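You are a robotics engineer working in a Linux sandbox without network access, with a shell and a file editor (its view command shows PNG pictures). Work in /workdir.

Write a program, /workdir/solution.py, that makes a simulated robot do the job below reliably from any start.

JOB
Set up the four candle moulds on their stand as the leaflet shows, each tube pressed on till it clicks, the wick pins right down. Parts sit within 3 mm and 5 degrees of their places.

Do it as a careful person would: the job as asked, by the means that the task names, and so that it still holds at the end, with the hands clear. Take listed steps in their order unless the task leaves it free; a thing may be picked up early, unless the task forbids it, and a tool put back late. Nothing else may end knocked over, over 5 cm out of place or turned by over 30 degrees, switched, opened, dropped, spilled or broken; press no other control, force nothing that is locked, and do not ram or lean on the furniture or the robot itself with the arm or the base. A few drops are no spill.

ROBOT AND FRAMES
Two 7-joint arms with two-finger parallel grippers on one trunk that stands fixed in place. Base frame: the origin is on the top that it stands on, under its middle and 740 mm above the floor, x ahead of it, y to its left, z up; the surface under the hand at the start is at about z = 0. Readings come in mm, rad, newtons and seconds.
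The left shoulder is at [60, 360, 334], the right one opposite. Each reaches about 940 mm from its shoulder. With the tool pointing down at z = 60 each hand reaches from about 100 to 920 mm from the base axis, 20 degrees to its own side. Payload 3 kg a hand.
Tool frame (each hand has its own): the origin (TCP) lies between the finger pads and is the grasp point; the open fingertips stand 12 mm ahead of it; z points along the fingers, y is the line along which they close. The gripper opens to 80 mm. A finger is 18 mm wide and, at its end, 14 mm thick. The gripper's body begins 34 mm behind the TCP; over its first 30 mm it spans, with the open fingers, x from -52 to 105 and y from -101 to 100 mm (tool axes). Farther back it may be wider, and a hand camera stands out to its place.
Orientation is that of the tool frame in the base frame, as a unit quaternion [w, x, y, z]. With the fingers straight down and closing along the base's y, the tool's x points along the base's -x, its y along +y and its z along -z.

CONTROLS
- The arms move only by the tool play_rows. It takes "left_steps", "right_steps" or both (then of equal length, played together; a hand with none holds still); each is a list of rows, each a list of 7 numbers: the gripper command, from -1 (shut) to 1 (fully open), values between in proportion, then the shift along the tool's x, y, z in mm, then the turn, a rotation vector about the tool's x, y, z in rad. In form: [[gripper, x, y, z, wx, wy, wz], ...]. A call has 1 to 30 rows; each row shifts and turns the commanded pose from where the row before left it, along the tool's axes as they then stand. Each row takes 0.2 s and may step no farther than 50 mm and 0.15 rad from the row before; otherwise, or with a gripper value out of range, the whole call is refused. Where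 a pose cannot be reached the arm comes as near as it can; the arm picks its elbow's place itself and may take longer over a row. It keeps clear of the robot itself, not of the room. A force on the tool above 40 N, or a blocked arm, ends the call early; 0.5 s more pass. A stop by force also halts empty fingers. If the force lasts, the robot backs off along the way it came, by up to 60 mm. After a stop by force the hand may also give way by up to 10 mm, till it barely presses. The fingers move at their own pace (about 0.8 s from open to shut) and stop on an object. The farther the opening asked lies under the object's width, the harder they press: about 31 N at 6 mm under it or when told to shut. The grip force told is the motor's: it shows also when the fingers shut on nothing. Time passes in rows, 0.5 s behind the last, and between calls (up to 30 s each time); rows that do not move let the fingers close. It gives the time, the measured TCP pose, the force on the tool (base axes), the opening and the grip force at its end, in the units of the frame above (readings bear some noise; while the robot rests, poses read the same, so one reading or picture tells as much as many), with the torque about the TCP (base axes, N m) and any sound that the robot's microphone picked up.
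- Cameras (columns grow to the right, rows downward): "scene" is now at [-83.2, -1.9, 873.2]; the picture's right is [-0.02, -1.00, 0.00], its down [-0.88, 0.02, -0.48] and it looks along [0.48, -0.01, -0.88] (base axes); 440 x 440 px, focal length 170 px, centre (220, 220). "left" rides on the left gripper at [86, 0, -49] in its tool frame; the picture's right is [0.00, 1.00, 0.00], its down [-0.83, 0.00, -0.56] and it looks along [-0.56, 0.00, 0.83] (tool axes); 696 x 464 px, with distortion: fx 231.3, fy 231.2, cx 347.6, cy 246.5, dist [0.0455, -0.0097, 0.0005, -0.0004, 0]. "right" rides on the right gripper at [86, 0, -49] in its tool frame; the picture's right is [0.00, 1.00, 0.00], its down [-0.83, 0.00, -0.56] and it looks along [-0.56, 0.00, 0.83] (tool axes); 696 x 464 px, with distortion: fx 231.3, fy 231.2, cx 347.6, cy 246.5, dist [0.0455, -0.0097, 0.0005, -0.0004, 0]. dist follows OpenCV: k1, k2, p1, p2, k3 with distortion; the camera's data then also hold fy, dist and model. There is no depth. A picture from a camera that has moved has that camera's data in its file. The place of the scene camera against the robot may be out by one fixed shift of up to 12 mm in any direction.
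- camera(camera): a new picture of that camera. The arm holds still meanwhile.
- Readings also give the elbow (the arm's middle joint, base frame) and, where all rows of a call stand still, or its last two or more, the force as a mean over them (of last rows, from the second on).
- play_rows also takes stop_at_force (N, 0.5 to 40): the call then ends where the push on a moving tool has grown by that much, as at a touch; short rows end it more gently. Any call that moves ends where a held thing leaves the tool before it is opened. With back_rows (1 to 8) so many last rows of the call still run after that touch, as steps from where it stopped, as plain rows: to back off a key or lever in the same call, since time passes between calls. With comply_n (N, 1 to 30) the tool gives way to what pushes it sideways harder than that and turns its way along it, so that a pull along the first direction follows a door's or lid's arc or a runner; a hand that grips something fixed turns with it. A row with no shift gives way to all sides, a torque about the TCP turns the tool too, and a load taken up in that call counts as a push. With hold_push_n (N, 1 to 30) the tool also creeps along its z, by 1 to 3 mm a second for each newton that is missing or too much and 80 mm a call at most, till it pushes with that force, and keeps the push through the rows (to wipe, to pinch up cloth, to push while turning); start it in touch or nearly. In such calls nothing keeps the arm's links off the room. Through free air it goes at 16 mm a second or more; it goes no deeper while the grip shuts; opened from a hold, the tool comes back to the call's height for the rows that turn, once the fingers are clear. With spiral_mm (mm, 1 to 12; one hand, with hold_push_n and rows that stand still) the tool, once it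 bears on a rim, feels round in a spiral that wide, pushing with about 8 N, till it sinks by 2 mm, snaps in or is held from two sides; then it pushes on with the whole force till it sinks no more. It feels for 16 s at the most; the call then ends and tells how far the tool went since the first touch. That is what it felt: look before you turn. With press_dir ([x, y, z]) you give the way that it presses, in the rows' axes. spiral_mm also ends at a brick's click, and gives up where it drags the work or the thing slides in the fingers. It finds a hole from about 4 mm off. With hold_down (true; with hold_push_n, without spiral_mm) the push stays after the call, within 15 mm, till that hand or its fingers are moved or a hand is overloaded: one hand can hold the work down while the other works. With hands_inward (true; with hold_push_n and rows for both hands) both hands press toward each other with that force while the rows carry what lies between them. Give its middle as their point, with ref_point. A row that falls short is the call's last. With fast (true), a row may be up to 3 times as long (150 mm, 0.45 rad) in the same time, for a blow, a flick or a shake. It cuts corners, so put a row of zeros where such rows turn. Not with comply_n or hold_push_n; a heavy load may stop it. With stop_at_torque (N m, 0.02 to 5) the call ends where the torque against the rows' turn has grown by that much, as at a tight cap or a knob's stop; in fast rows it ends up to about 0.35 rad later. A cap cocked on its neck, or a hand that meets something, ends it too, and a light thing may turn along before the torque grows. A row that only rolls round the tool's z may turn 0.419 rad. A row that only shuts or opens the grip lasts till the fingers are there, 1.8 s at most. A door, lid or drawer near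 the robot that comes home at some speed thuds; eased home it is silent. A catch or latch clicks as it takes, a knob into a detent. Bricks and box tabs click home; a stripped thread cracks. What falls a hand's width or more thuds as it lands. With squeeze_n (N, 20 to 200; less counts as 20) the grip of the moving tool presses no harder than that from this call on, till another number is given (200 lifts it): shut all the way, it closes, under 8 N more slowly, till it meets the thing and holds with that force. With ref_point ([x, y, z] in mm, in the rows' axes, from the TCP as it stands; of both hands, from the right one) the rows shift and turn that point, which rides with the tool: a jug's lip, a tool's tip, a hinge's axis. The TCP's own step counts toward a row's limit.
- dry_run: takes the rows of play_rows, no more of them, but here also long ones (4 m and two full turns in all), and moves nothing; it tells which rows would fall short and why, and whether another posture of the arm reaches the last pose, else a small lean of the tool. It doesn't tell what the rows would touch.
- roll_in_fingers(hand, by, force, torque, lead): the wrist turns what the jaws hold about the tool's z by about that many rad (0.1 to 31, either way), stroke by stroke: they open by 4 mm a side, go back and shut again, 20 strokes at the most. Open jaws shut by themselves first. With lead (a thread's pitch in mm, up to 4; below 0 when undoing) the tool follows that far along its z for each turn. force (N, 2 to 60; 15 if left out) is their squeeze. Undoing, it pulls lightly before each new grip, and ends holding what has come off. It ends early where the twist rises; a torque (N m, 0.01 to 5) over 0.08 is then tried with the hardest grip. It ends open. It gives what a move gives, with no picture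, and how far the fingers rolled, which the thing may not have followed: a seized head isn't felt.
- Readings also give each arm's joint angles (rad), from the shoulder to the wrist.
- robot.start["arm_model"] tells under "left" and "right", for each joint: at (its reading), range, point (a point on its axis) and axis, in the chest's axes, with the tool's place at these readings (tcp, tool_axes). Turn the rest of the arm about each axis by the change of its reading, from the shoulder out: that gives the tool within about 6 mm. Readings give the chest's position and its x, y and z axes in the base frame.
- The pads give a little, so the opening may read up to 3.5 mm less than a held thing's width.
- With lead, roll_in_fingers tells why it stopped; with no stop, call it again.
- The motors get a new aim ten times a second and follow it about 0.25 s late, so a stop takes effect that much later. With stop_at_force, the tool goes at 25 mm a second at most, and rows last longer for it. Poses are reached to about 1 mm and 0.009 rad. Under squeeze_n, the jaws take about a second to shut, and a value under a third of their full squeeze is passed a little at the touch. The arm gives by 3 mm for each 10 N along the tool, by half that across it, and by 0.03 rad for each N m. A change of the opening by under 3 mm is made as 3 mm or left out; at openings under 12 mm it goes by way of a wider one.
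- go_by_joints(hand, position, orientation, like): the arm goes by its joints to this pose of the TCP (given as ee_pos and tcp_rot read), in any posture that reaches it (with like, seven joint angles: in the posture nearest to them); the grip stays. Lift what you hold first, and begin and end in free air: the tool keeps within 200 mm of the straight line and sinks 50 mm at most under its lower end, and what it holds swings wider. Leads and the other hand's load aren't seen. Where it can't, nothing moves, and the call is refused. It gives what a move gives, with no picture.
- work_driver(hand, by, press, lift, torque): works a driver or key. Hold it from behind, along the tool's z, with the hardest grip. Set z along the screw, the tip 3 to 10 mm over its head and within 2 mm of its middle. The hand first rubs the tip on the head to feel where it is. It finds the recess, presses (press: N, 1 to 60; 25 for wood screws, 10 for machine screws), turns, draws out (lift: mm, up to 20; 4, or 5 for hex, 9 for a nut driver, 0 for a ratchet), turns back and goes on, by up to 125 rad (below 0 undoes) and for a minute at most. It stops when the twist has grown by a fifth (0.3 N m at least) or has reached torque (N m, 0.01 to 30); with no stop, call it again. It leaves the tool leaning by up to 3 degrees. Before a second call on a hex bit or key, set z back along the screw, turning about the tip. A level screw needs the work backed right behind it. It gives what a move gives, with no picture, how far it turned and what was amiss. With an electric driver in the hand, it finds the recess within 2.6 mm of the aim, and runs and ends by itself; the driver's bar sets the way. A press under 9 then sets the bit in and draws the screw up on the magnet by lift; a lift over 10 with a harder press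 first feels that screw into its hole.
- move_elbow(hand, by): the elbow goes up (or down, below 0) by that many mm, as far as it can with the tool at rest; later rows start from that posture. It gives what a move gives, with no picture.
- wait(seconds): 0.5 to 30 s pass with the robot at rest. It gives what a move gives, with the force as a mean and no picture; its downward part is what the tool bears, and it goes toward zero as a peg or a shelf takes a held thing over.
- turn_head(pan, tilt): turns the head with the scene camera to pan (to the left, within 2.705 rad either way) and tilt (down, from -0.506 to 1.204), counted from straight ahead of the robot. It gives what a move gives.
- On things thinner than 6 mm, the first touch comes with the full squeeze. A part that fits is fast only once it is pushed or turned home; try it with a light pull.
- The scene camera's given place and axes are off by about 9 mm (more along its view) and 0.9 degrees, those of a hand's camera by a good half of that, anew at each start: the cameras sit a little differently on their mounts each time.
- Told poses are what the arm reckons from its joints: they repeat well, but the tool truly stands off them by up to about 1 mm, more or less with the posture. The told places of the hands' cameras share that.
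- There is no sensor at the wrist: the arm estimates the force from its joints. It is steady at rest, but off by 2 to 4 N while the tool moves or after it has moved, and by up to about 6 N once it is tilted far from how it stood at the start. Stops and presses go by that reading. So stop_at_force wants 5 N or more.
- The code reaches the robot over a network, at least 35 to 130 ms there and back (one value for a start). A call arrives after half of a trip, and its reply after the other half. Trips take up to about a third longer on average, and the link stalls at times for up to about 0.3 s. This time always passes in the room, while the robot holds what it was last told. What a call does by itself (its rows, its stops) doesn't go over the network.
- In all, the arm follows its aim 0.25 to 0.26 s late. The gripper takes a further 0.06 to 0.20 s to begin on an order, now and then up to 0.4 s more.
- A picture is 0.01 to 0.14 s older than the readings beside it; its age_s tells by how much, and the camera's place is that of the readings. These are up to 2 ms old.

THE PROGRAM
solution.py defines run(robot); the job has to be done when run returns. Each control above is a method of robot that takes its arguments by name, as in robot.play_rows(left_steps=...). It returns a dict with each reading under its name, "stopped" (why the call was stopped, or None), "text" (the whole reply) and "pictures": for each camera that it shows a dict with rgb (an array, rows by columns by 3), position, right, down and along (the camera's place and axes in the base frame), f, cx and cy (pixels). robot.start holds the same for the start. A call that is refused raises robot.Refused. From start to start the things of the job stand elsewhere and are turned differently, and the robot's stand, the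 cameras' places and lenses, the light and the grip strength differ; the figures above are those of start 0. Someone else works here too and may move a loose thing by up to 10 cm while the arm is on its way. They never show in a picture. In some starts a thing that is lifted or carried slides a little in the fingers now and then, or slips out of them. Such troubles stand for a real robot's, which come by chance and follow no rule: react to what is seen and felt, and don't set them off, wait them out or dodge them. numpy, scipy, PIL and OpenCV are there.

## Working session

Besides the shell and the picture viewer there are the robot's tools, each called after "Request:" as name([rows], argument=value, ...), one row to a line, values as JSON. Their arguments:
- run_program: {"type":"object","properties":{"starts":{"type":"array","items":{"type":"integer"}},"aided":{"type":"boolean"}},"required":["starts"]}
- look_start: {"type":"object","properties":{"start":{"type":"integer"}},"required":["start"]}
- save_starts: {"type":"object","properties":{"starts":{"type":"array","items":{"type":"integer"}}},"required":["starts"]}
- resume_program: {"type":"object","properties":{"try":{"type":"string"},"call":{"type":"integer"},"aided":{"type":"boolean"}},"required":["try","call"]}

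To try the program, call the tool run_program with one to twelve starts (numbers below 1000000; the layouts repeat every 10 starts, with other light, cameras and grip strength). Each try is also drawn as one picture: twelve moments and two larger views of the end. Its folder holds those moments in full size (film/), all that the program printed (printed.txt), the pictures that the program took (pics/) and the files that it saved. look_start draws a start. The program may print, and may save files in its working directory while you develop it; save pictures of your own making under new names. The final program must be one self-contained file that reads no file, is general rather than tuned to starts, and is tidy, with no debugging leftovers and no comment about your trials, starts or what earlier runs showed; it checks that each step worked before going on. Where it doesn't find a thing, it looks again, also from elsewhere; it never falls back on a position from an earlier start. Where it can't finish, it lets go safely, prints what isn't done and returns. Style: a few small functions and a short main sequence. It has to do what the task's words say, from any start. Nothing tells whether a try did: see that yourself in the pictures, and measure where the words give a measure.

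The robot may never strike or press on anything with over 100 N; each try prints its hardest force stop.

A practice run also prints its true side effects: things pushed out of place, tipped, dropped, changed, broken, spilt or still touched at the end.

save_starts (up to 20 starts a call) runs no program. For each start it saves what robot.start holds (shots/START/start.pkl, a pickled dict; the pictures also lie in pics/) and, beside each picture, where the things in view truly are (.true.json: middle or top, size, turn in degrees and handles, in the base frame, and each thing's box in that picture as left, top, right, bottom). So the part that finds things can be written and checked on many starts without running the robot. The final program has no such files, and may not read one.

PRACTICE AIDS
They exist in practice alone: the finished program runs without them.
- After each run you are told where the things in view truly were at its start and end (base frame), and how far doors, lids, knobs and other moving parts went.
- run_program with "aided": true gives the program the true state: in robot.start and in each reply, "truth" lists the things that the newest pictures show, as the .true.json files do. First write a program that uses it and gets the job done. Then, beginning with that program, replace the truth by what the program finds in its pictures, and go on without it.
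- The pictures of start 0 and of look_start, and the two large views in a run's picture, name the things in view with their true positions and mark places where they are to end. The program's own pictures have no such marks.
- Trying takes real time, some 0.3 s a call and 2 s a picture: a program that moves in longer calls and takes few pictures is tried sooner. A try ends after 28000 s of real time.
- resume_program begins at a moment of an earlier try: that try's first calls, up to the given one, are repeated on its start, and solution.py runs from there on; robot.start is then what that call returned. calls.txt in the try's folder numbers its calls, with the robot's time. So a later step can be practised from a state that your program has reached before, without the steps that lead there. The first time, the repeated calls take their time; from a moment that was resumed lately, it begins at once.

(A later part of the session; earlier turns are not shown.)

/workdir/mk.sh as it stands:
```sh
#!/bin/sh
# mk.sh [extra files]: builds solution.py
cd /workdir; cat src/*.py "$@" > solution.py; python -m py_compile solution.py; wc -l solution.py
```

```bash
cd /workdir; grep -v "grip .* [1-9].* =>\|withdraw\|locate_stand\|lower\|survey $" runs/037_start130/log.txt | cut -c1-210 | head -75
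```

```text
 505.1 #516   GO FAILED right [ 363.3 -338.2  123.2]@-21.3 [12.5 -0.  16.2 -0.  -0.  -0. ] [-0.963, -0.922, 1.955, 2.922, 2.517, 0.297, -0.967] [0.2, -0.8, 1.6] ["right hand out of reach, approached as far as t
 505.1 #516   swing right [ 590. -330.  300.]@-0.0 (-0.96, -0.92, 1.96, 2.92, 2.52, 0.30)
 582.9 #578   FOUND fallen square tube's band [ 397.4 -351.4    0. ]@160.5 None [('0.10', 'squar', 'None'), ('0.80', 'falle', 'None'), ('0.22', 'squar', 'stand')]
 582.9 #612  DRY 4 {'r10B': 1, 'r11B': 2, 'r11O': 1}
 582.9 #612  carry_out  <fallen square tube's band right cost 14 lean -0 shift 8 askew -0 [ 389.9 -348.7   22. ]@160.5 -> [ 410. -490.  400.]@-0.0 ASIDE>
 610.2 #618   fit10 match fallen square tube's band [-1.3 -0.2  0.   0.   0.   0.5] agree 0.84 [ 398.7 -351.7    0. ]@161.0
 612.0 #620   fit11 match fallen square tube's band [-1.   0.1  0.   0.   0.   0. ] agree 0.95 [ 399.6 -352.1    0. ]@161.0
 616.8 #623   grip right 0 => 41.60
 618.0 #624   hand_over  right (0, 8, 0)
 645.8 #642    grip left 0 => 41.70
 662.4 #653   hand_over => left (90, 0, 0)
 664.7 #687   deliver  <square tube left cost 35 lean -0 shift 0 askew 90 [408.7 490.2 401. ]@-0.1 -> [480. 440.  71.]@-45.0 ASIDE>
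 672.2 #690    fit12 weigh [-0.1 -0.4 -0.8 -1.   0.   0.1] [479.5 441.5  47.2]@-134.5 ([480.0, 441.0], 47.0, -135.0, 1)
 674.9 #692     ~ [479.0, 440.4, 71.9] [1.5, -1.6, 0.7] 41.7 stopped in row 5 (left hand): touch
 676.8 #696  carry_out  <square tube left cost 18 lean -10 shift 0 askew -0 [479.3 439.8  72.4]@-44.9 -> [319.3  69.8  99.1]@-87.8>
 679.9 #700   fit13 match square tube [ 0.3 -0.5  0.1  0.   0.  -0.3] agree 0.86 [478.7 439.9   0.1]@-135.2 ([479.0, 440.0, 40.0], -135.0, 0, 0.0)
 681.5 #702   fit14 match square tube [ 0.   0.4  0.1  0.   0.  -0.1] agree 0.97 [479.  439.6   0.1]@-135.3 ([479.0, 440.0, 40.0], -135.0, 0, 0.0)
 686.1 #705   grip left 0 => 41.90
 687.2 #706   deliver  <square tube left cost 18 lean -10 shift 0 askew -0 [479.3 439.8  72.4]@-44.9 -> [319.3  69.8  99.1]@-87.8>
 692.9 #711    fit15 weigh [ 0.6 -0.1  0.4 -0.1 -0.5  0.6] [320.2  68.8 163.3]@-87.1 ([321.0, 69.0], 163.0, -177.0, 1)
 694.4 #713    fit16 weigh [ 0.5 -0.2  0.1  0.  -0.4 -0.1] [317.8  70.1  49.5]@-87.8 ([319.0, 71.0], 49.0, -178.0, 0)
 696.9 #715     ~ [320.0, 69.7, 106.3] [0.0, -2.4, -1.6] 41.9 stopped in row 5 (left hand): touch
 703.8 #716    ~ [316.5, 69.9, 101.2] [1.8, -0.2, -2.8] 41.9 the left tool went since the first touch: [-3.9, 0.7, 0.7] stopped in row 1 (left hand): it sank and bears again, or is held from two sides
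 704.9 #717     ~ [316.8, 70.1, 100.1] [0.4, 0.1, -2.3] 41.9 heard: snap stopped in row 2 (left hand): touch
 705.6 #718    press => True
 707.6 #722  carry_out  <hexagonal tube left cost 18 lean -0 shift 0 askew -0 [ 225.7 -177.6   71. ]@-26.4 -> [321.9  -2.5  98.1]@-87.8>
 712.2 #727   fit17 match hexagonal tube [-0.2 -0.4  0.1  0.   0.  -0.2] agree 0.87 [ 225.6 -177.1    0.1]@-146.7 ([227.0, -177.0, 40.0], -87.0, 0, 0.0)
 713.7 #729   fit18 match hexagonal tube [-0.2  0.3  0.1  0.   0.  -0.1] agree 1.00 [ 226.  -177.2    0.1]@-146.8 ([227.0, -177.0, 40.0], -87.0, 0, 0.0)
 718.5 #732   grip left 0 => 43.70
 719.7 #733   DROP hexagonal tube 10 0 0 [55]
 729.9 #739   grip left 0 => 0.00
 729.9 #739   TRUTH [('hexagonal tube', [218.0, -234.0, 25.0], 79.0, 90)]
 729.9 #739  RAISED in carry_out NotDone('test drop')
 814.4 #806   FOUND fallen hexagonal tube's band [ 183.2 -228.9    0. ]@-11.9 None [('0.10', 'hexag', 'None'), ('0.56', 'falle', 'None'), ('0.22', 'hexag', 'stand')]
 814.4 #885  DRY 21 {'r11B': 4, 'r8O': 1, 'l12B': 13, 'l11B': 1, 'l8O': 2}
 814.4 #885  carry_out  <oval tube left cost 56 lean 10 shift 0 askew 90 [ 244.8 -287.1   72.4]@-173.2 -> [ 320.  -280.    72.4]@135.0 ASIDE>
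 860.4 #894   fit30 match oval tube [ 1.2 -0.5 -0.1  0.   0.  -1.1] agree 0.96 [ 244.4 -288.3   -0.1]@-84.3 ([246.0, -288.0, 40.0], -84.0, 0, 0.0)
 862.1 #896   fit31 match oval tube [-0.  -0.2  0.1  0.   0.   0. ] agree 0.90 [ 244.2 -288.3    0.1]@-84.3 ([246.0, -288.0, 40.0], -84.0, 0, 0.0)
 867.7 #899   grip left 0 => 53.50
 868.8 #900   deliver  <oval tube left cost 56 lean 10 shift 0 askew 90 [ 244.8 -287.1   72.4]@-173.2 -> [ 320.  -280.    72.4]@135.0 ASIDE>
 871.6 #903    fit32 weigh [ 0.1  0.4  0.7  0.  -0.2  0.1] [ 319.3 -280.3   60.1]@45.4 ([321.0, -281.0], 59.0, -135.0, 0)
 874.5 #905     ~ [320.4, -280.6, 72.1] [0.0, -1.4, 1.1] 53.5 stopped in row 5 (left hand): touch
 876.6 #909  carry_out  <fallen hexagonal tube's band left cost 26 lean -10 shift 16 askew -0 [ 198.9 -232.2   23.4]@-11.9 -> [410. 490. 400.]@-0.0 ASIDE>
 886.6 #916   MOVED fallen hexagonal tube's band [ 183.2 -228.9    0. ]@-11.9 -> [ 186.6 -213.2    0. ]@-11.3 0.92
 886.6 #916   fit33 match fallen hexagonal tube's band [-0.   0.1  0.   0.   0.  -0.1] agree 0.83 [ 186.7 -213.2    0. ]@-11.4
 886.6 #918  carry_out  <fallen hexagonal tube's band left cost 21 lean -10 shift 8 askew -0 [ 194.5 -214.8   23.4]@-11.4 -> [410. 490. 400.]@-0.0 ASIDE>
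 889.5 #922   fit34 match fallen hexagonal tube's band [ 0.   0.3  0.   0.   0.  -0.1] agree 0.85 [ 186.7 -212.9    0. ]@-11.5
 891.2 #924   fit35 match fallen hexagonal tube's band [-0.1  0.3  0.   0.   0.  -0. ] agree 0.60 [ 186.7 -212.7    0. ]@-11.5
 896.0 #927   grip left 0 => 49.80
 897.2 #928   hand_over  left (0, 8, -10)
 929.0 #949    grip right 0 => 50.40
 944.0 #960   hand_over => right (90, 0, 0)
 946.4 #994   deliver  <hexagonal tube right cost 65 lean -0 shift 0 askew 90 [ 410.7 -490.5  400.2]@0.5 -> [ 480. -440.   71.]@30.0 ASIDE>
 954.9 #997    fit36 weigh [-0.6  0.6 -2.   0.6  0.4 -0.5] [ 480.2 -438.3   47. ]@-60.7 ([479.0, -440.0], 46.0, -121.0, 4)
 957.4 #999     ~ [480.0, -440.0, 73.3] [0.7, -0.6, 2.1] 50.4 stopped in row 5 (right hand): touch
 959.3 #1003 carry_out  <hexagonal tube right cost 17 lean -10 shift 0 askew -0 [ 479.6 -439.7   72.4]@60.1 -> [321.9  -2.5  99.5]@92.2>
 963.2 #1007  fit37 match hexagonal tube [ 0.2  0.4 -0.4  0.   0.  -0.7] agree 0.88 [ 480.1 -439.7   -0.4]@-60.6 ([481.0, -440.0, 40.0], -120.0, 0, 0.0)
 964.7 #1009  fit38 match hexagonal tube [ 0.3 -0.  -0.7  0.   0.   0.3] agree 0.97 [ 480.1 -439.9   -0.7]@-60.3 ([481.0, -440.0, 40.0], -120.0, 0, 0.0)
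 969.5 #1012  grip right 0 => 43.70
 970.6 #1013  deliver  <hexagonal tube right cost 17 lean -10 shift 0 askew -0 [ 479.6 -439.7   72.4]@60.1 -> [321.9  -2.5  99.5]@92.2>
 971.9 #1014   LOSS 2.4 s after grip at [479.7, -440.1, 73.0] truth [('hexagonal tube', [552.0, -390.0, 23.0], 90)]
 971.9 #1014   ~ [479.7, -440.2, 222.8] [-1.8, 0.8, -0.8] 1.0 stopped in row 4 (right hand): the held thing left the tool
 971.9 #1014   GO FAILED right [ 479.5 -439.9  246. ]@59.9 [-3.9 -0.3 22.9  0.3 -0.3 -0.1] [-0.157, -0.162, 0.016, 2.557, -0.216, 0.817, -1.035] [-1.8, 0.8, -0.8] []
 971.9 #1014  RAISED in deliver NotDone('a part slipped out of the right hand')
1048.3 #1077  FOUND fallen hexagonal tube's band [ 516.2 -397.5    0. ]@16.1 None [('0.23', 'hexag', 'None'), ('0.66', 'falle', 'None'), ('0.17', 'hexag', 'stand')]
1048.3 #1114 DRY 8 {'r8O': 2, 'r11B': 5, 'r10B': 1}
1048.3 #1114 carry_out  <oval tube left cost 22 lean 10 shift 0 askew -0 [ 320.1 -280.2   72.4]@-135.1 -> [324.6 -74.4  99.5]@-87.8>
1080.2 #1122  fit49 match oval tube [-0.5 -0.  -0.3  0.   0.  -0.5] agree 0.94 [ 319.8 -280.6   -0.3]@44.4 ([321.0, -280.0, 40.0], -135.0, 0, 0.0)
1082.0 #1124  fit50 match oval tube [-0.1  0.1 -0.   0.   0.   0.3] agree 0.95 [ 319.6 -280.6   -0. ]@44.7 ([321.0, -280.0, 40.0], -135.0, 0, 0.0)
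1086.8 #1127  grip left 0 => 37.50
1087.9 #1128  deliver  <oval tube left cost 22 lean 10 shift 0 askew -0 [ 320.1 -280.2   72.4]@-135.1 -> [324.6 -74.4  99.5]@-87.8>
1092.7 #1132   fit51 weigh [ 0.  -0.1  0.2 -0.1 -0.1 -0. ] [324.5 -73.7 156.2]@-87.8 ([325.0, -74.0], 156.0, -88.0, 0)
1094.1 #1134   fit52 weigh [ 0.4  0.1 -0.5  0.1 -0.1 -0.1] [324.4 -73.8  48.4]@-87.4 ([325.0, -73.0], 48.0, -88.0, 0)
1096.9 #1136    ~ [324.3, -74.8, 100.8] [1.2, -1.9, -2.0] 37.5 stopped in row 6 (left hand): touch
1101.8 #1142    ~ [325.1, -75.6, 99.5] [-3.2, 1.8, 17.1] 37.7 heard: snap
```

```bash
cd /workdir; git status 2>/dev/null | head -1; grep -n "upright" src/*.py | cut -c1-140; ./mk.sh dev/trace.py; cat dev/sum.py
```

```text
src/b_things.py:54:    """The outline of an upright prism."""
src/b_things.py:62:    Its solids are upright prisms with rounded corners: x, y, half length, half width, radius, top.
src/e_arm.py:11:        self.upright = level(590, 330 * self.side, 300) @ downward()      # here the upper arm stands upright
src/e_arm.py:90:            upright = level(*self.shoulder, self.polar(self.pose)[1])
src/e_arm.py:91:            if abs(moved(inv(upright), self.read("elbow"))[1]) > 70:
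src/f_bench.py:139:        """Rolls a twisted upper arm back, where it stands upright and the tool can stay in place."""
src/f_bench.py:141:            self.travel(arm, arm.upright, least=arm.upright[2, 3])
src/z_main.py:50:            arm.swing(arm.upright, arm.read("joint angles"))
1344 solution.py
import glob, re, sys, pickle, numpy as np
for d in sorted(sum((glob.glob(f'/workdir/runs/{g}') for g in sys.argv[1:]), [])):
    L = open(d + '/log.txt').read().split('\n'); cur = ''; ev = []
    for l in L:
        m = re.search(r'carry_out +<(\w\w\w)\S* (?:mould.s )?(\w)\w+ (\w).*?( ASIDE)?>$', l)
        if m: cur = m[1] + m[2]; ev.append(' ' + cur + m[3].upper() + ('>' if m[4] else ''))
        elif 'since the first touch' in l: ev.append('@')
        elif 'seated => False' in l: ev.append('!S')
        elif 'press => False' in l: ev.append('!P')
        elif ' swing ' in l: ev.append('U')
        elif '~' in l and 'left the tool' in l: ev.append('SLIP')
        elif 'MOVED' in l: ev.append('m')
        elif 'RAISED' in l: ev.append('#')
        elif (m := re.search(r'lower => (\d\d+)', l)) and 'p' == cur[-1]: ev.append('!' + m[1])
    ag = [float(m[1]) for l in L if (m := re.search(r'(?:locate_stand|seated|match|seat_of) .*agree (\S+)', l))]
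    last = {}; pins = {}
    for f in sorted(glob.glob(d + '/p*.pkl')):
        p = pickle.load(open(f, 'rb'))
        for t in p['truth'] or []:
            if t['name'] == 'wick pin':
                for k in [k for k in pins if np.hypot(k[0] - t['centre'][0], k[1] - t['centre'][1]) < 20]: del pins[k]
                pins[tuple(t['centre'][:2])] = t['foot_top_z'][0]
            else: last[t['name']] = t
    msg = ''
    if last:
        s = last['candle mould stand']; c = complex(*s['centre'][:2]); r = np.exp(1j * np.radians(s['yaw'])); worst = 0
        for sh, x in (('round', -108), ('square', -36), ('hexagonal', 36), ('oval', 108)):
            for k, z in (('foot', 11), ('tube', 27)):
                t = last[f'{sh} {k}']; worst = max(worst, abs(complex(*t['centre'][:2]) - c - r * x))
                if t['foot_top_z'][0] != z or t['tilt'] > 1: msg += f" {sh} {k} z{t['foot_top_z'][0]} t{t['tilt']}"
            zs = [z for k, z in pins.items() if abs(complex(*k) - c - r * x) < 4]
            if zs != [13]: msg += f' {sh} pin {zs}'
        if last['wick bar']['foot_top_z'][0] not in (121, 122): msg += ' bar'
        msg = f'worst {worst:.1f}' + msg
    e = L[-2].split()
    print(d.split('/')[-1][4:], ''.join(ev), '|', f'minag {min(ag, default=0):.2f}', msg, 'cpu', e[3][:4] if len(e) > 3 else e, 'elb', e[-1])
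```

```bash
cd /workdir; awk 'length>120{print FILENAME":"FNR": "length": "$0}' src/*.py; python -m pyflakes --version 2>/dev/null; python -m pycodestyle --version 2>/dev/null; sed -n '/^def plan(/,/^def plan_pick/p' src/g_plan.py
```

```text
src/b_things.py:111: 121:     foot.fallen = Fallen(foot, frame((0, 0, 26), (180, 0, 0)), 60 if turn == 60 else 90, f"overturned {foot.name}", turn,
src/f_bench.py:175: 127:         homes = [(self.stand.pose @ thing.seat, self.stand), (thing.source.pose, thing.source.carrier)] if thing.source else []
src/g_plan.py:75: 123:                 *bench.route(arm, take, give, give[2, 3] + DEPTHS.get(part.kind, 0) + 20, part, inv(tool), MAST_AND_WALLS),
def plan(bench, part, coming=(), held=None):
    """A way to a part's seat, or aside if that is hard, given that some parts are to be set before it."""
    solids = np.vstack([bench.solids(but=part), MAST_AND_WALLS, ARM_BASES])
    later = np.vstack([solids, *(solids_at(other, bench.stand.pose @ other.seat) for other in coming)])
    in_hand = held and {held: [(0, 0, part.pose)]}
    takes = in_hand or holds(grasps(bench.arms, part), part.pose, later, turn=15 if part.kind == "pin" else None)
    direct = ways(takes, bench.stand.pose @ part.seat, later) if not held or part.kind == "pin" else []
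    way = first_possible(bench, [way for way in direct if way.cost < 50], 8)
    if not way and part.kind != "pin":
        takes = in_hand or holds(grasps(bench.arms, part, rough=True), part.pose, solids)
        direct += detours(bench, part, takes, solids, later)
    return way or first_possible(bench, direct, 8) or first_possible(bench, direct, 0)


def plan_pick_up(bench, fallen):
```

Request:
run_program(starts=[140,141,142,143,144,145,146,147,148,149], aided=true)

```text
start 140: the program ran to its end; ended at 618 s after 583 calls; force stops 0; side effects: none; picture: runs/038_start140/film.png
truly, at the start (base frame, mm): candle mould stand middle [322.0, 34.0, 70.0], turned -88.0 degrees; round foot middle [466.0, 178.0, 13.0], turned -63.0 degrees; square foot middle [297.0, 291.0, 13.0], turned -84.0 degrees; hexagonal foot middle [345.0, 366.0, 13.0], turned -77.0 degrees; oval foot middle [412.0, 369.0, 13.0], turned -86.0 degrees; wick bar middle [203.0, 129.0, 7.0], turned -95.0 degrees; wick pin middle [564.0, 365.0, 77.0], turned -122.0 degrees; wick pin middle [543.0, 331.0, 77.0], turned -122.0 degrees; wick pin middle [522.0, 296.0, 77.0], turned -122.0 degrees; wick pin middle [501.0, 262.0, 77.0], turned -122.0 degrees; round tube middle [192.0, -282.0, 40.0], turned -105.0 degrees; square tube middle [365.0, -338.0, 40.0], turned -111.0 degrees; hexagonal tube middle [227.0, -177.0, 40.0], turned -87.0 degrees; oval tube middle [246.0, -287.0, 40.0], turned -84.0 degrees; leaflet middle [552.0, -106.0, 133.0], turned -89.0 degrees; pin block middle [531.0, 313.0, 25.0], turned -122.0 degrees
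truly, at the end (base frame, mm): candle mould stand middle [322.0, 34.0, 70.0], turned -88.0 degrees; round foot middle [316.0, 142.0, 24.0], turned -177.0 degrees; square foot middle [320.0, 70.0, 24.0], turned 93.0 degrees; hexagonal foot middle [323.0, -2.0, 24.0], turned -148.0 degrees; oval foot middle [326.0, -74.0, 24.0], turned -87.0 degrees; wick bar middle [321.0, 34.0, 129.0], turned -88.0 degrees; wick pin middle [326.0, -73.0, 84.0], turned 93.0 degrees; wick pin middle [323.0, -1.0, 84.0], turned -87.0 degrees; round tube middle [316.0, 142.0, 67.0], turned -162.0 degrees; square tube middle [320.0, 70.0, 67.0], turned 3.0 degrees; hexagonal tube middle [323.0, -2.0, 67.0], turned -148.0 degrees; oval tube middle [326.0, -74.0, 67.0], turned -88.0 degrees; pin block middle [531.0, 314.0, 25.0], turned -122.0 degrees; square candle middle [660.0, -510.0, 41.0], turned -70.0 degrees; hexagonal candle middle [660.0, -430.0, 41.0], turned -90.0 degrees
All four moulds are set up.

start 141: the program ran to its end; ended at 583 s after 521 calls; force stops 0; side effects: none; picture: runs/038_start141/film.png
truly, at the start (base frame, mm): candle mould stand middle [301.0, 39.0, 70.0], turned -98.0 degrees; round foot middle [363.0, 272.0, 13.0], turned -105.0 degrees; hexagonal foot middle [352.0, 385.0, 13.0], turned -109.0 degrees; wick bar middle [179.0, 91.0, 7.0], turned -86.0 degrees; wick pin middle [471.0, 410.0, 77.0], turned -87.0 degrees; wick pin middle [473.0, 370.0, 77.0], turned -88.0 degrees; wick pin middle [475.0, 330.0, 77.0], turned -87.0 degrees; wick pin middle [477.0, 290.0, 77.0], turned -87.0 degrees; round tube middle [146.0, -242.0, 40.0], turned -71.0 degrees; square tube middle [452.0, -275.0, 40.0], turned -98.0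 degrees; hexagonal tube middle [276.0, -227.0, 40.0], turned -103.0 degrees; oval tube middle [365.0, -220.0, 40.0], turned -113.0 degrees; leaflet middle [588.0, 21.0, 133.0], turned -76.0 degrees; pin block middle [473.0, 349.0, 25.0], turned -87.0 degrees
truly, at the end (base frame, mm): candle mould stand middle [301.0, 39.0, 70.0], turned -98.0 degrees; square foot middle [306.0, 75.0, 24.0], turned -98.0 degrees; hexagonal foot middle [297.0, 4.0, 24.0], turned 143.0 degrees; oval foot middle [287.0, -68.0, 24.0], turned -97.0 degrees; wick bar middle [302.0, 40.0, 129.0], turned -98.0 degrees; wick pin middle [287.0, -67.0, 84.0], turned 172.0 degrees; wick pin middle [297.0, 5.0, 84.0], turned -97.0 degrees; square tube middle [306.0, 75.0, 67.0], turned -8.0 degrees; hexagonal tube middle [297.0, 4.0, 67.0], turned -156.0 degrees; oval tube middle [287.0, -68.0, 67.0], turned -98.0 degrees; pin block middle [473.0, 349.0, 25.0], turned -87.0 degrees; square candle middle [660.0, -510.0, 41.0], turned -70.0 degrees; hexagonal candle middle [660.0, -430.0, 41.0], turned -90.0 degrees
All four moulds are set up.

start 142: the program ran to its end; ended at 917 s after 832 calls; force stops 0; side effects: none; picture: runs/038_start142/film.png
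truly, at the start (base frame, mm): candle mould stand middle [307.0, 25.0, 70.0], turned -87.0 degrees; round foot middle [351.0, 264.0, 13.0], turned -104.0 degrees; hexagonal foot middle [347.0, 364.0, 13.0], turned -76.0 degrees; wick pin middle [477.0, 359.0, 77.0], turned -103.0 degrees; wick pin middle [468.0, 320.0, 77.0], turned -103.0 degrees; wick pin middle [459.0, 281.0, 77.0], turned -103.0 degrees; wick pin middle [450.0, 242.0, 77.0], turned -103.0 degrees; round tube middle [207.0, -250.0, 40.0], turned -121.0 degrees; square tube middle [368.0, -354.0, 40.0], turned -84.0 degrees; hexagonal tube middle [296.0, -221.0, 40.0], turned -96.0 degrees; oval tube middle [372.0, -269.0, 40.0], turned -61.0 degrees; leaflet middle [584.0, -72.0, 133.0], turned -76.0 degrees; pin block middle [463.0, 300.0, 25.0], turned -103.0 degrees
truly, at the end (base frame, mm): candle mould stand middle [307.0, 25.0, 70.0], turned -87.0 degrees; round foot middle [301.0, 133.0, 24.0], turned -94.0 degrees; square foot middle [306.0, 60.0, 24.0], turned -87.0 degrees; hexagonal foot middle [309.0, -12.0, 24.0], turned -147.0 degrees; oval foot middle [314.0, -83.0, 24.0], turned -86.0 degrees; wick bar middle [154.0, 40.0, 7.0], turned -94.0 degrees; wick pin middle [477.0, 359.0, 77.0], turned -103.0 degrees; wick pin middle [468.0, 320.0, 77.0], turned -103.0 degrees; wick pin middle [459.0, 281.0, 77.0], turned -103.0 degrees; wick pin middle [450.0, 242.0, 77.0], turned -103.0 degrees; round tube middle [301.0, 133.0, 67.0], turned -180.0 degrees; square tube middle [306.0, 60.0, 67.0], turned 3.0 degrees; hexagonal tube middle [229.0, -145.0, 22.0], turned -161.0 degrees; oval tube middle [314.0, -83.0, 67.0], turned 94.0 degrees; pin block middle [463.0, 300.0, 25.0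], turned -103.0 degrees; square candle middle [660.0, -510.0, 41.0], turned -70.0 degrees
Trouble: a part slipped out of the left hand.
Trouble: there is no way to move the hexagonal tube.
Trouble: there is no way to move the hexagonal tube.
Trouble: there is no way to move the hexagonal tube.
Trouble: there is no way to move the hexagonal tube.
Trouble: there is no way to move the hexagonal tube.
Trouble: there is no way to move the hexagonal tube.
Trouble: there is no way to move the hexagonal tube.
Not set up: wick bar, hexagonal tube, round mould's pin, square mould's pin, hexagonal mould's pin, oval mould's pin.

start 143: the program ran to its end; ended at 1534 s after 1278 calls; force stops 0; side effects: none; picture: runs/038_start143/film.png
truly, at the start (base frame, mm): candle mould stand middle [295.0, 4.0, 70.0], turned -84.0 degrees; round foot middle [367.0, 261.0, 13.0], turned -105.0 degrees; square foot middle [231.0, 233.0, 13.0], turned -66.0 degrees; hexagonal foot middle [368.0, 382.0, 13.0], turned -125.0 degrees; oval foot middle [267.0, 342.0, 13.0], turned -117.0 degrees; wick bar middle [168.0, -20.0, 7.0], turned -80.0 degrees; wick pin middle [461.0, 369.0, 77.0], turned -55.0 degrees; wick pin middle [483.0, 336.0, 77.0], turned -55.0 degrees; wick pin middle [506.0, 303.0, 77.0], turned -55.0 degrees; wick pin middle [529.0, 270.0, 77.0], turned -55.0 degrees; square tube middle [348.0, -346.0, 40.0], turned -98.0 degrees; hexagonal tube middle [309.0, -253.0, 40.0], turned -91.0 degrees; oval tube middle [378.0, -249.0, 40.0], turned -95.0 degrees; leaflet middle [578.0, -11.0, 133.0], turned -108.0 degrees; pin block middle [495.0, 318.0, 25.0], turned -55.0 degrees
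truly, at the end (base frame, mm): candle mould stand middle [295.0, 4.0, 70.0], turned -84.0 degrees; round foot middle [226.0, -275.0, 13.0], turned -72.0 degrees; square foot middle [292.0, 39.0, 24.0], turned -84.0 degrees; hexagonal foot middle [298.0, -31.0, 24.0], turned 96.0 degrees; oval foot middle [306.0, -103.0, 24.0], turned -83.0 degrees; wick bar middle [241.0, 241.0, 7.0], turned 45.0 degrees; wick pin middle [461.0, 369.0, 77.0], turned -55.0 degrees; wick pin middle [483.0, 336.0, 77.0], turned -55.0 degrees; wick pin middle [506.0, 303.0, 77.0], turned -55.0 degrees; wick pin middle [529.0, 270.0, 77.0], turned -55.0 degrees; round tube middle [226.0, -275.0, 56.0], turned -122.0 degrees; square tube middle [348.0, -346.0, 40.0], turned -98.0 degrees; hexagonal tube middle [309.0, -253.0, 40.0], turned -91.0 degrees; oval tube middle [378.0, -249.0, 40.0], turned -95.0 degrees; pin block middle [495.0, 318.0, 25.0], turned -55.0 degrees; square candle middle [660.0, -510.0, 41.0], turned -70.0 degrees
Trouble: the round tube did not go in.
Trouble: the round tube was not found.
Trouble: the round tube was not found.
Trouble: the round tube was not found.
Trouble: the round tube was not found.
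Trouble: the round tube was not found.
Trouble: the round tube was not found.
Trouble: the round tube was not found.
Not set up: wick bar, round tube, square tube, hexagonal tube, oval tube, round mould's pin, square mould's pin, hexagonal mould's pin, oval mould's pin.

start 144: the program ran to its end; ended at 1075 s after 1057 calls; force stops 0; side effects: none; picture: runs/038_start144/film.png
truly, at the start (base frame, mm): candle mould stand middle [292.0, 49.0, 70.0], turned -92.0 degrees; round foot middle [376.0, 285.0, 13.0], turned -74.0 degrees; square foot middle [152.0, 247.0, 13.0], turned -124.0 degrees; hexagonal foot middle [423.0, 365.0, 13.0], turned -100.0 degrees; oval foot middle [190.0, 341.0, 13.0], turned -83.0 degrees; wick bar middle [186.0, 11.0, 7.0], turned -86.0 degrees; wick pin middle [530.0, 406.0, 77.0], turned -100.0 degrees; wick pin middle [523.0, 367.0, 77.0], turned -100.0 degrees; wick pin middle [516.0, 327.0, 77.0], turned -100.0 degrees; wick pin middle [509.0, 288.0, 77.0], turned -100.0 degrees; round tube middle [170.0, -292.0, 40.0], turned -113.0 degrees; square tube middle [438.0, -239.0, 40.0], turned -126.0 degrees; hexagonal tube middle [259.0, -184.0, 40.0], turned -79.0 degrees; oval tube middle [443.0, -153.0, 40.0], turned -126.0 degrees; hexagonal candle middle [660.0, -380.0, 41.0], turned -90.0 degrees; square candle middle [660.0, -460.0, 41.0], turned -70.0 degrees
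truly, at the end (base frame, mm): candle mould stand middle [292.0, 49.0, 70.0], turned -92.0 degrees; round foot middle [294.0, 157.0, 24.0], turned -47.0 degrees; square foot middle [293.0, 85.0, 24.0], turned 178.0 degrees; hexagonal foot middle [291.0, 13.0, 24.0], turned -152.0 degrees; oval foot middle [289.0, -59.0, 24.0], turned -91.0 degrees; wick bar middle [292.0, 49.0, 129.0], turned 88.0 degrees; wick pin middle [289.0, -59.0, 83.0], turned -91.0 degrees; wick pin middle [291.0, 13.0, 83.0], turned -91.0 degrees; round tube middle [294.0, 157.0, 67.0], turned 155.0 degrees; square tube middle [293.0, 85.0, 67.0], turned -92.0 degrees; hexagonal tube middle [291.0, 13.0, 67.0], turned -92.0 degrees; oval tube middle [289.0, -59.0, 67.0], turned -91.0 degrees; pin block middle [518.0, 346.0, 25.0], turned -100.0 degrees; square candle middle [660.0, -460.0, 41.0], turned -70.0 degrees
Trouble: a part slipped out of the right hand.
Trouble: a part slipped out of the right hand.
Trouble: a part slipped out of the right hand.
All four moulds are set up.

start 145: the program ran to its end; ended at 708 s after 685 calls; force stops 0; side effects: none; picture: runs/038_start145/film.png
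truly, at the start (base frame, mm): candle mould stand middle [265.0, 39.0, 70.0], turned -94.0 degrees; round foot middle [311.0, 288.0, 13.0], turned -92.0 degrees; square foot middle [222.0, 287.0, 13.0], turned -72.0 degrees; hexagonal foot middle [314.0, 397.0, 13.0], turned -74.0 degrees; wick bar middle [141.0, 56.0, 7.0], turned -97.0 degrees; wick pin middle [451.0, 377.0, 77.0], turned -104.0 degrees; wick pin middle [442.0, 339.0, 77.0], turned -104.0 degrees; wick pin middle [432.0, 300.0, 77.0], turned -104.0 degrees; wick pin middle [423.0, 261.0, 77.0], turned -104.0 degrees; round tube middle [296.0, -308.0, 40.0], turned -107.0 degrees; square tube middle [409.0, -276.0, 40.0], turned -85.0 degrees; hexagonal tube middle [185.0, -210.0, 40.0], turned -123.0 degrees; oval tube middle [335.0, -206.0, 40.0], turned -84.0 degrees; leaflet middle [575.0, -87.0, 133.0], turned -90.0 degrees; pin block middle [436.0, 318.0, 25.0], turned -104.0 degrees
truly, at the end (base frame, mm): candle mould stand middle [265.0, 39.0, 70.0], turned -94.0 degrees; round foot middle [274.0, 147.0, 24.0], turned -88.0 degrees; square foot middle [268.0, 75.0, 24.0], turned -4.0 degrees; hexagonal foot middle [263.0, 3.0, 24.0], turned -154.0 degrees; oval foot middle [258.0, -68.0, 24.0], turned 84.0 degrees; wick bar middle [266.0, 39.0, 129.0], turned 86.0 degrees; wick pin middle [258.0, -69.0, 84.0], turned -94.0 degrees; wick pin middle [263.0, 2.0, 84.0], turned -93.0 degrees; round tube middle [274.0, 147.0, 67.0], turned 178.0 degrees; square tube middle [268.0, 75.0, 67.0], turned -4.0 degrees; hexagonal tube middle [263.0, 3.0, 67.0], turned -34.0 degrees; oval tube middle [258.0, -68.0, 67.0], turned -95.0 degrees; pin block middle [436.0, 319.0, 25.0], turned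 -104.0 degrees; square candle middle [610.0, -510.0, 41.0], turned -70.0 degrees; hexagonal candle middle [610.0, -430.0, 41.0], turned -90.0 degrees
All four moulds are set up.

start 146: the program ran to its end; ended at 692 s after 730 calls; force stops 0; side effects: none; picture: runs/038_start146/film.png
truly, at the start (base frame, mm): candle mould stand middle [257.0, 0.0, 70.0], turned -99.0 degrees; round foot middle [301.0, 253.0, 13.0], turned -77.0 degrees; square foot middle [223.0, 276.0, 13.0], turned -112.0 degrees; hexagonal foot middle [318.0, 345.0, 13.0], turned -85.0 degrees; oval foot middle [145.0, 243.0, 13.0], turned -59.0 degrees; wick bar middle [133.0, -51.0, 7.0], turned -94.0 degrees; wick pin middle [405.0, 385.0, 77.0], turned -65.0 degrees; wick pin middle [422.0, 349.0, 77.0], turned -65.0 degrees; wick pin middle [439.0, 313.0, 77.0], turned -65.0 degrees; wick pin middle [456.0, 277.0, 77.0], turned -65.0 degrees; round tube middle [186.0, -297.0, 40.0], turned -102.0 degrees; square tube middle [419.0, -338.0, 40.0], turned -119.0 degrees; hexagonal tube middle [233.0, -252.0, 40.0], turned -81.0 degrees; oval tube middle [406.0, -217.0, 40.0], turned -109.0 degrees; pin block middle [430.0, 330.0, 25.0], turned -65.0 degrees; leaflet middle [575.0, -122.0, 133.0], turned -90.0 degrees
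truly, at the end (base frame, mm): candle mould stand middle [257.0, 0.0, 70.0], turned -99.0 degrees; square foot middle [263.0, 35.0, 24.0], turned 171.0 degrees; hexagonal foot middle [251.0, -36.0, 24.0], turned -99.0 degrees; oval foot middle [240.0, -107.0, 24.0], turned 81.0 degrees; wick bar middle [257.0, 1.0, 129.0], turned 81.0 degrees; wick pin middle [251.0, -35.0, 84.0], turned -99.0 degrees; wick pin middle [240.0, -106.0, 84.0], turned -128.0 degrees; round tube middle [273.0, 107.0, 67.0], turned -173.0 degrees; square tube middle [263.0, 35.0, 67.0], turned -99.0 degrees; hexagonal tube middle [251.0, -36.0, 67.0], turned -159.0 degrees; oval tube middle [240.0, -107.0, 67.0], turned -99.0 degrees; pin block middle [430.0, 330.0, 25.0], turned -65.0 degrees; square candle middle [610.0, -510.0, 41.0], turned -70.0 degrees; hexagonal candle middle [610.0, -430.0, 41.0], turned -90.0 degrees
All four moulds are set up.

start 147: the program ran to its end; ended at 608 s after 567 calls; force stops 0; side effects: none; picture: runs/038_start147/film.png
truly, at the start (base frame, mm): candle mould stand middle [331.0, 21.0, 70.0], turned -94.0 degrees; round foot middle [373.0, 267.0, 13.0], turned -81.0 degrees; square foot middle [299.0, 264.0, 13.0], turned -57.0 degrees; hexagonal foot middle [370.0, 354.0, 13.0], turned -75.0 degrees; oval foot middle [252.0, 395.0, 13.0], turned -96.0 degrees; wick bar middle [213.0, 127.0, 7.0], turned -88.0 degrees; wick pin middle [455.0, 319.0, 77.0], turned -91.0 degrees; wick pin middle [455.0, 279.0, 77.0], turned -91.0 degrees; wick pin middle [454.0, 239.0, 77.0], turned -91.0 degrees; wick pin middle [453.0, 199.0, 77.0], turned -91.0 degrees; round tube middle [226.0, -329.0, 40.0], turned -97.0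 degrees; square tube middle [349.0, -300.0, 40.0], turned -96.0 degrees; hexagonal tube middle [202.0, -243.0, 40.0], turned -116.0 degrees; oval tube middle [329.0, -208.0, 40.0], turned -96.0 degrees; leaflet middle [563.0, -93.0, 133.0], turned -106.0 degrees; pin block middle [453.0, 258.0, 25.0], turned -91.0 degrees
truly, at the end (base frame, mm): candle mould stand middle [331.0, 21.0, 70.0], turned -94.0 degrees; square foot middle [333.0, 57.0, 24.0], turned -94.0 degrees; hexagonal foot middle [329.0, -15.0, 24.0], turned -154.0 degrees; oval foot middle [323.0, -88.0, 24.0], turned -93.0 degrees; wick bar middle [330.0, 22.0, 129.0], turned -94.0 degrees; wick pin middle [323.0, -86.0, 84.0], turned -79.0 degrees; wick pin middle [329.0, -14.0, 84.0], turned -94.0 degrees; round tube middle [338.0, 129.0, 67.0], turned -132.0 degrees; square tube middle [333.0, 57.0, 67.0], turned -4.0 degrees; hexagonal tube middle [329.0, -15.0, 67.0], turned -94.0 degrees; oval tube middle [323.0, -88.0, 67.0], turned -93.0 degrees; square candle middle [660.0, -510.0, 41.0], turned -70.0 degrees; pin block middle [454.0, 258.0, 25.0], turned -91.0 degrees; hexagonal candle middle [660.0, -430.0, 41.0], turned -90.0 degrees
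All four moulds are set up.

start 148: the program ran to its end; ended at 614 s after 498 calls; force stops 2, the hardest at 40 N; side effects: none; picture: runs/038_start148/film.png
truly, at the start (base frame, mm): candle mould stand middle [294.0, 51.0, 70.0], turned -92.0 degrees; round foot middle [363.0, 297.0, 13.0], turned -97.0 degrees; square foot middle [283.0, 329.0, 13.0], turned -59.0 degrees; hexagonal foot middle [371.0, 418.0, 13.0], turned -85.0 degrees; oval foot middle [197.0, 369.0, 13.0], turned -102.0 degrees; wick bar middle [170.0, 40.0, 7.0], turned -77.0 degrees; wick pin middle [447.0, 410.0, 77.0], turned -55.0 degrees; wick pin middle [470.0, 378.0, 77.0], turned -55.0 degrees; wick pin middle [493.0, 345.0, 77.0], turned -55.0 degrees; wick pin middle [516.0, 312.0, 77.0], turned -55.0 degrees; round tube middle [236.0, -306.0, 40.0], turned -123.0 degrees; square tube middle [348.0, -299.0, 40.0], turned -69.0 degrees; hexagonal tube middle [196.0, -189.0, 40.0], turned -74.0 degrees; oval tube middle [305.0, -175.0, 40.0], turned -87.0 degrees; leaflet middle [573.0, -22.0, 133.0], turned -108.0 degrees; pin block middle [481.0, 360.0, 25.0], turned -55.0 degrees
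truly, at the end (base frame, mm): candle mould stand middle [294.0, 51.0, 70.0], turned -92.0 degrees; round foot middle [298.0, 159.0, 24.0], turned -73.0 degrees; square foot middle [295.0, 88.0, 24.0], turned -92.0 degrees; hexagonal foot middle [371.0, 418.0, 13.0], turned -85.0 degrees; oval foot middle [197.0, 369.0, 13.0], turned -102.0 degrees; wick bar middle [170.0, 40.0, 7.0], turned -77.0 degrees; wick pin middle [447.0, 410.0, 77.0], turned -55.0 degrees; wick pin middle [470.0, 378.0, 77.0], turned -55.0 degrees; wick pin middle [493.0, 345.0, 77.0], turned -55.0 degrees; wick pin middle [516.0, 312.0, 77.0], turned -55.0 degrees; round tube middle [236.0, -306.0, 40.0], turned -123.0 degrees; square tube middle [348.0, -299.0, 40.0], turned -69.0 degrees; hexagonal tube middle [196.0, -189.0, 40.0], turned -74.0 degrees; oval tube middle [305.0, -175.0, 40.0], turned -87.0 degrees; pin block middle [481.0, 360.0, 25.0], turned -55.0 degrees; square candle middle [660.0, -460.0, 41.0], turned -70.0 degrees
Trouble: the hexagonal foot was not seen.
Trouble: the hexagonal foot was not seen.
Trouble: the right hand did not get where it should.
Trouble: the left hand did not get where it should.
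Trouble: the hexagonal foot was not seen.
Trouble: the right hand did not get where it should.
Trouble: the left hand did not get where it should.
Trouble: the hexagonal foot was not seen.
Not set up: wick bar, hexagonal foot, oval foot, round tube, square tube, hexagonal tube, oval tube, round mould's pin, square mould's pin, hexagonal mould's pin, oval mould's pin.

start 149: the program ran to its end; ended at 619 s after 565 calls; force stops 0; side effects: none; picture: runs/038_start149/film.png
truly, at the start (base frame, mm): candle mould stand middle [324.0, 18.0, 70.0], turned -80.0 degrees; round foot middle [467.0, 173.0, 13.0], turned -76.0 degrees; square foot middle [175.0, 228.0, 13.0], turned -66.0 degrees; hexagonal foot middle [382.0, 301.0, 13.0], turned -91.0 degrees; oval foot middle [287.0, 252.0, 13.0], turned -104.0 degrees; wick bar middle [158.0, -22.0, 7.0], turned -99.0 degrees; wick pin middle [518.0, 364.0, 77.0], turned -95.0 degrees; wick pin middle [515.0, 324.0, 77.0], turned -95.0 degrees; wick pin middle [511.0, 284.0, 77.0], turned -95.0 degrees; wick pin middle [507.0, 244.0, 77.0], turned -95.0 degrees; round tube middle [238.0, -352.0, 40.0], turned -106.0 degrees; square tube middle [350.0, -314.0, 40.0], turned -54.0 degrees; hexagonal tube middle [249.0, -223.0, 40.0], turned -64.0 degrees; oval tube middle [416.0, -216.0, 40.0], turned -79.0 degrees; leaflet middle [576.0, -138.0, 133.0], turned -95.0 degrees; pin block middle [512.0, 303.0, 25.0], turned -95.0 degrees
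truly, at the end (base frame, mm): candle mould stand middle [324.0, 18.0, 70.0], turned -80.0 degrees; square foot middle [318.0, 53.0, 24.0], turned -80.0 degrees; hexagonal foot middle [329.0, -18.0, 24.0], turned -140.0 degrees; oval foot middle [343.0, -88.0, 24.0], turned -79.0 degrees; wick bar middle [324.0, 18.0, 129.0], turned -80.0 degrees; wick pin middle [343.0, -88.0, 83.0], turned -80.0 degrees; wick pin middle [330.0, -18.0, 83.0], turned -79.0 degrees; round tube middle [305.0, 125.0, 67.0], turned 165.0 degrees; square tube middle [318.0, 53.0, 67.0], turned 100.0 degrees; hexagonal tube middle [329.0, -18.0, 67.0], turned -20.0 degrees; oval tube middle [343.0, -88.0, 67.0], turned 100.0 degrees; pin block middle [511.0, 303.0, 25.0], turned -95.0 degrees; square candle middle [660.0, -510.0, 41.0], turned -70.0 degrees; hexagonal candle middle [660.0, -430.0, 41.0], turned -90.0 degrees
All four moulds are set up.
```

```bash
cd /workdir; python dev/sum.py '038_*' | cut -c1-200; echo; grep -v "grip .* [1-9].* =>\|survey $" runs/038_start148/log.txt | sed -n '/square foot.*ASIDE\|carry_out  <square foot/,$p' | cut -c1-250 | tail -n +12 | head -36
```

```text
start140  roufL squfR hexfL ovafL routL squtR hextL ovatL> ovatL wicbL roupL squpL hexpL ovapL!120 | minag 0.45 worst 2.2 cpu 75.6 elb 446.1
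start141  roufL squfR@ hexfL@ ovafL> ovafL routR squtR hextL ovatR wicbR roupL squpL hexpL ovapL | minag 0.46 worst 1.2 cpu 37.8 elb 493.1
start142  roufR squfR@ hexfL ovafR> ovafL routL squtR hextLSLIP# ovatR | minag 0.64 worst 156.0 round pin [] square pin [] hexagonal tube z0.0 t90 hexagonal pin [] oval pin [] bar cpu 54.0 elb 465.0
start143  roufR squfR> squfR squfR@ hexfR ovafR> ovafLm ovafR>m ovafR> ovafL wicbR> routL@@!P!P######## | minag 0.74 worst 390.7 round foot z0.0 t0 round tube z16.0 t0 round pin [] square tube z0.0 t0
start144  roufRSLIP# roufR@ squfR>SLIP# squfR@ hexfL ovafR>SLIP# ovafR> ovafL wicbR> routR squtR hextL ovatR wicbR roupL squpL hexpL ovapL | minag 0.67 worst 1.8 cpu 108. elb 489.1
start145  roufR squfR> squfR hexfL ovafR> ovafLU wicbL> routL squtR hextL ovatL wicbL roupR squpL hexpL ovapL | minag 0.67 worst 1.5 cpu 81.4 elb 446.9
start146  roufR squfR@ hexfR ovafR> ovafR wicbL> routLm routL squtR hextL ovatR wicbR roupL squpL hexpL ovapL | minag 0.70 worst 1.0 cpu 87.6 elb 474.1
start147  roufR squfR> squfR squfR@ hexfL ovafL> ovafL routL squtR hextL ovatL wicbR roupR squpL hexpL ovapL | minag 0.58 worst 1.3 cpu 44.0 elb 440.0
start148  roufR@ squfR hexfL# hexfL# hexfR#U# hexfL# hexfR#U# hexfL# | minag 0.70 worst 469.0 round tube z0.0 t0 round pin [] square tube z0.0 t0 square pin [] hexagonal foot z0.0 t0 hexagonal tube z0
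start149  roufR squfR@ hexfL@ ovafR> ovafL routL squtL hextL ovatL> ovatL wicbR roupL squpL hexpL ovapL | minag 0.66 worst 1.4 cpu 51.5 elb 459.1

 148.9 #119     fit19 locate_stand stand [-0.   0.3 -0.2 -0.   0.1 -0.1] agree 0.95 [294.2  53.1  -0.2]@-92.1 ([294.0, 51.0, 70.0], -92.0, 0, 0.0)
 148.9 #119    seated => True
 156.6 #126  carry_out  <hexagonal foot left cost 29 lean -0 shift 0 askew -0 [372.3 418.4  19. ]@-24.5 -> [292.9  17.1  29.7]@-92.1>
 162.3 #132  RAISED in carry_out NotDone('the hexagonal foot was not seen')
 162.3 #132  withdraw 
 237.0 #193   FOUND hexagonal foot [372.  419.3   0. ]@95.4 None [('0.84', 'hexag', 'None')]
 237.0 #195  carry_out  <hexagonal foot left cost 29 lean -0 shift 0 askew -0 [372.  419.3  19. ]@-24.6 -> [292.9  17.1  29.7]@-92.1>
 243.4 #200  RAISED in carry_out NotDone('the hexagonal foot was not seen')
 243.4 #200  withdraw 
 317.4 #260   FOUND hexagonal foot [371.9 419.5   0. ]@95.1 None [('0.83', 'hexag', 'None')]
 317.4 #262  carry_out  <hexagonal foot right cost 47 lean -30 shift 0 askew -0 [371.9 419.5  21.9]@-144.9 -> [292.9  17.   32.6]@87.9>
 332.0 #269   GO FAILED right [371.9 419.5 290.1]@-144.9 [ 4.8  9.7  2.   1.2 -0.   3.3] [0.901, 0.866, 0.531, 1.103, -0.852, 0.916, -2.105] [14.1, -17.2, 1.1] []
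 332.0 #269  RAISED in carry_out NotDone('the right hand did not get where it should')
 332.0 #269  withdraw 
 338.0 #275   ~ [461.8, 316.3, 334.8] [0.6, 1.7, -0.4] 74.1 stopped in row 5 (right hand): the force on the tool passed its limit at 40 N 
 338.0 #275   GO FAILED right [571.5 111.7 323.7]@159.2 [-161.8 -152.6  -67.4   13.8    8.5  -34.8] [0.766, 0.639, 0.473, 1.321, -0.817, 0.995, -1.946] [0.6, 1.7, -0.4] []
 338.0 #275   swing right [ 590. -330.  300.]@-0.0 (0.77, 0.64, 0.47, 1.32, -0.82, 0.99)
 345.8 #279   GO FAILED left [407.1 495.4 400.4]@-0.1 [-7.5 -5.8 -3.   1.  -0.2 -3. ] [0.208, -0.641, -0.457, 2.426, -0.271, 1.321, -0.047] [-0.8, -0.3, -1.2] []
 345.8 #279  RAISED in survey NotDone('the left hand did not get where it should')
 345.8 #279  withdraw 
 416.7 #339  carry_out  <hexagonal foot left cost 29 lean -0 shift 0 askew -0 [371.9 419.5  19. ]@-24.9 -> [292.9  17.1  29.7]@-92.1>
 423.4 #344  RAISED in carry_out NotDone('the hexagonal foot was not seen')
 423.4 #344  withdraw 
 494.9 #403   FOUND hexagonal foot [371.9 419.7   0. ]@95.1 None [('0.82', 'hexag', 'None')]
 494.9 #405  carry_out  <hexagonal foot right cost 47 lean -30 shift 0 askew -0 [371.9 419.7  21.9]@-144.9 -> [292.9  17.   32.6]@87.9>
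 509.7 #412   GO FAILED right [371.9 419.7 290.1]@-144.9 [5.  9.2 2.4 1.1 0.  3.4] [0.93, 0.859, 0.478, 1.098, -0.81, 0.906, -2.114] [14.0, -16.9, 0.0] []
 509.7 #412  RAISED in carry_out NotDone('the right hand did not get where it should')
 509.7 #412  withdraw 
 515.4 #418   ~ [436.5, 359.0, 329.4] [0.0, 0.0, 0.4] 74.1 stopped in row 4 (right hand): the force on the tool passed its limit at 40 N 
 515.4 #418   GO FAILED right [571.3 112.4 323.2]@158.8 [-201.1 -181.3  -75.8   17.1    6.4  -40.1] [0.853, 0.731, 0.45, 1.185, -0.768, 0.995, -2.046] [0.0, 0.0, 0.4] []
 515.4 #418   swing right [ 590. -330.  300.]@-0.0 (0.85, 0.73, 0.45, 1.19, -0.77, 0.99)
 523.2 #422   GO FAILED left [407.8 495.9 400. ]@-0.3 [-3.6 -7.1  0.2  0.9 -0.3 -0.6] [0.182, -0.649, -0.442, 2.447, -0.262, 1.307, -0.105] [-1.2, 0.2, -0.6] []
 523.2 #422  RAISED in survey NotDone('the left hand did not get where it should')
 523.2 #422  withdraw 
 599.0 #486  carry_out  <hexagonal foot left cost 29 lean -0 shift 0 askew -0 [371.9 419.7  19. ]@-24.9 -> [292.9  17.1  29.7]@-92.1>
 606.9 #492  RAISED in carry_out NotDone('the hexagonal foot was not seen')
```

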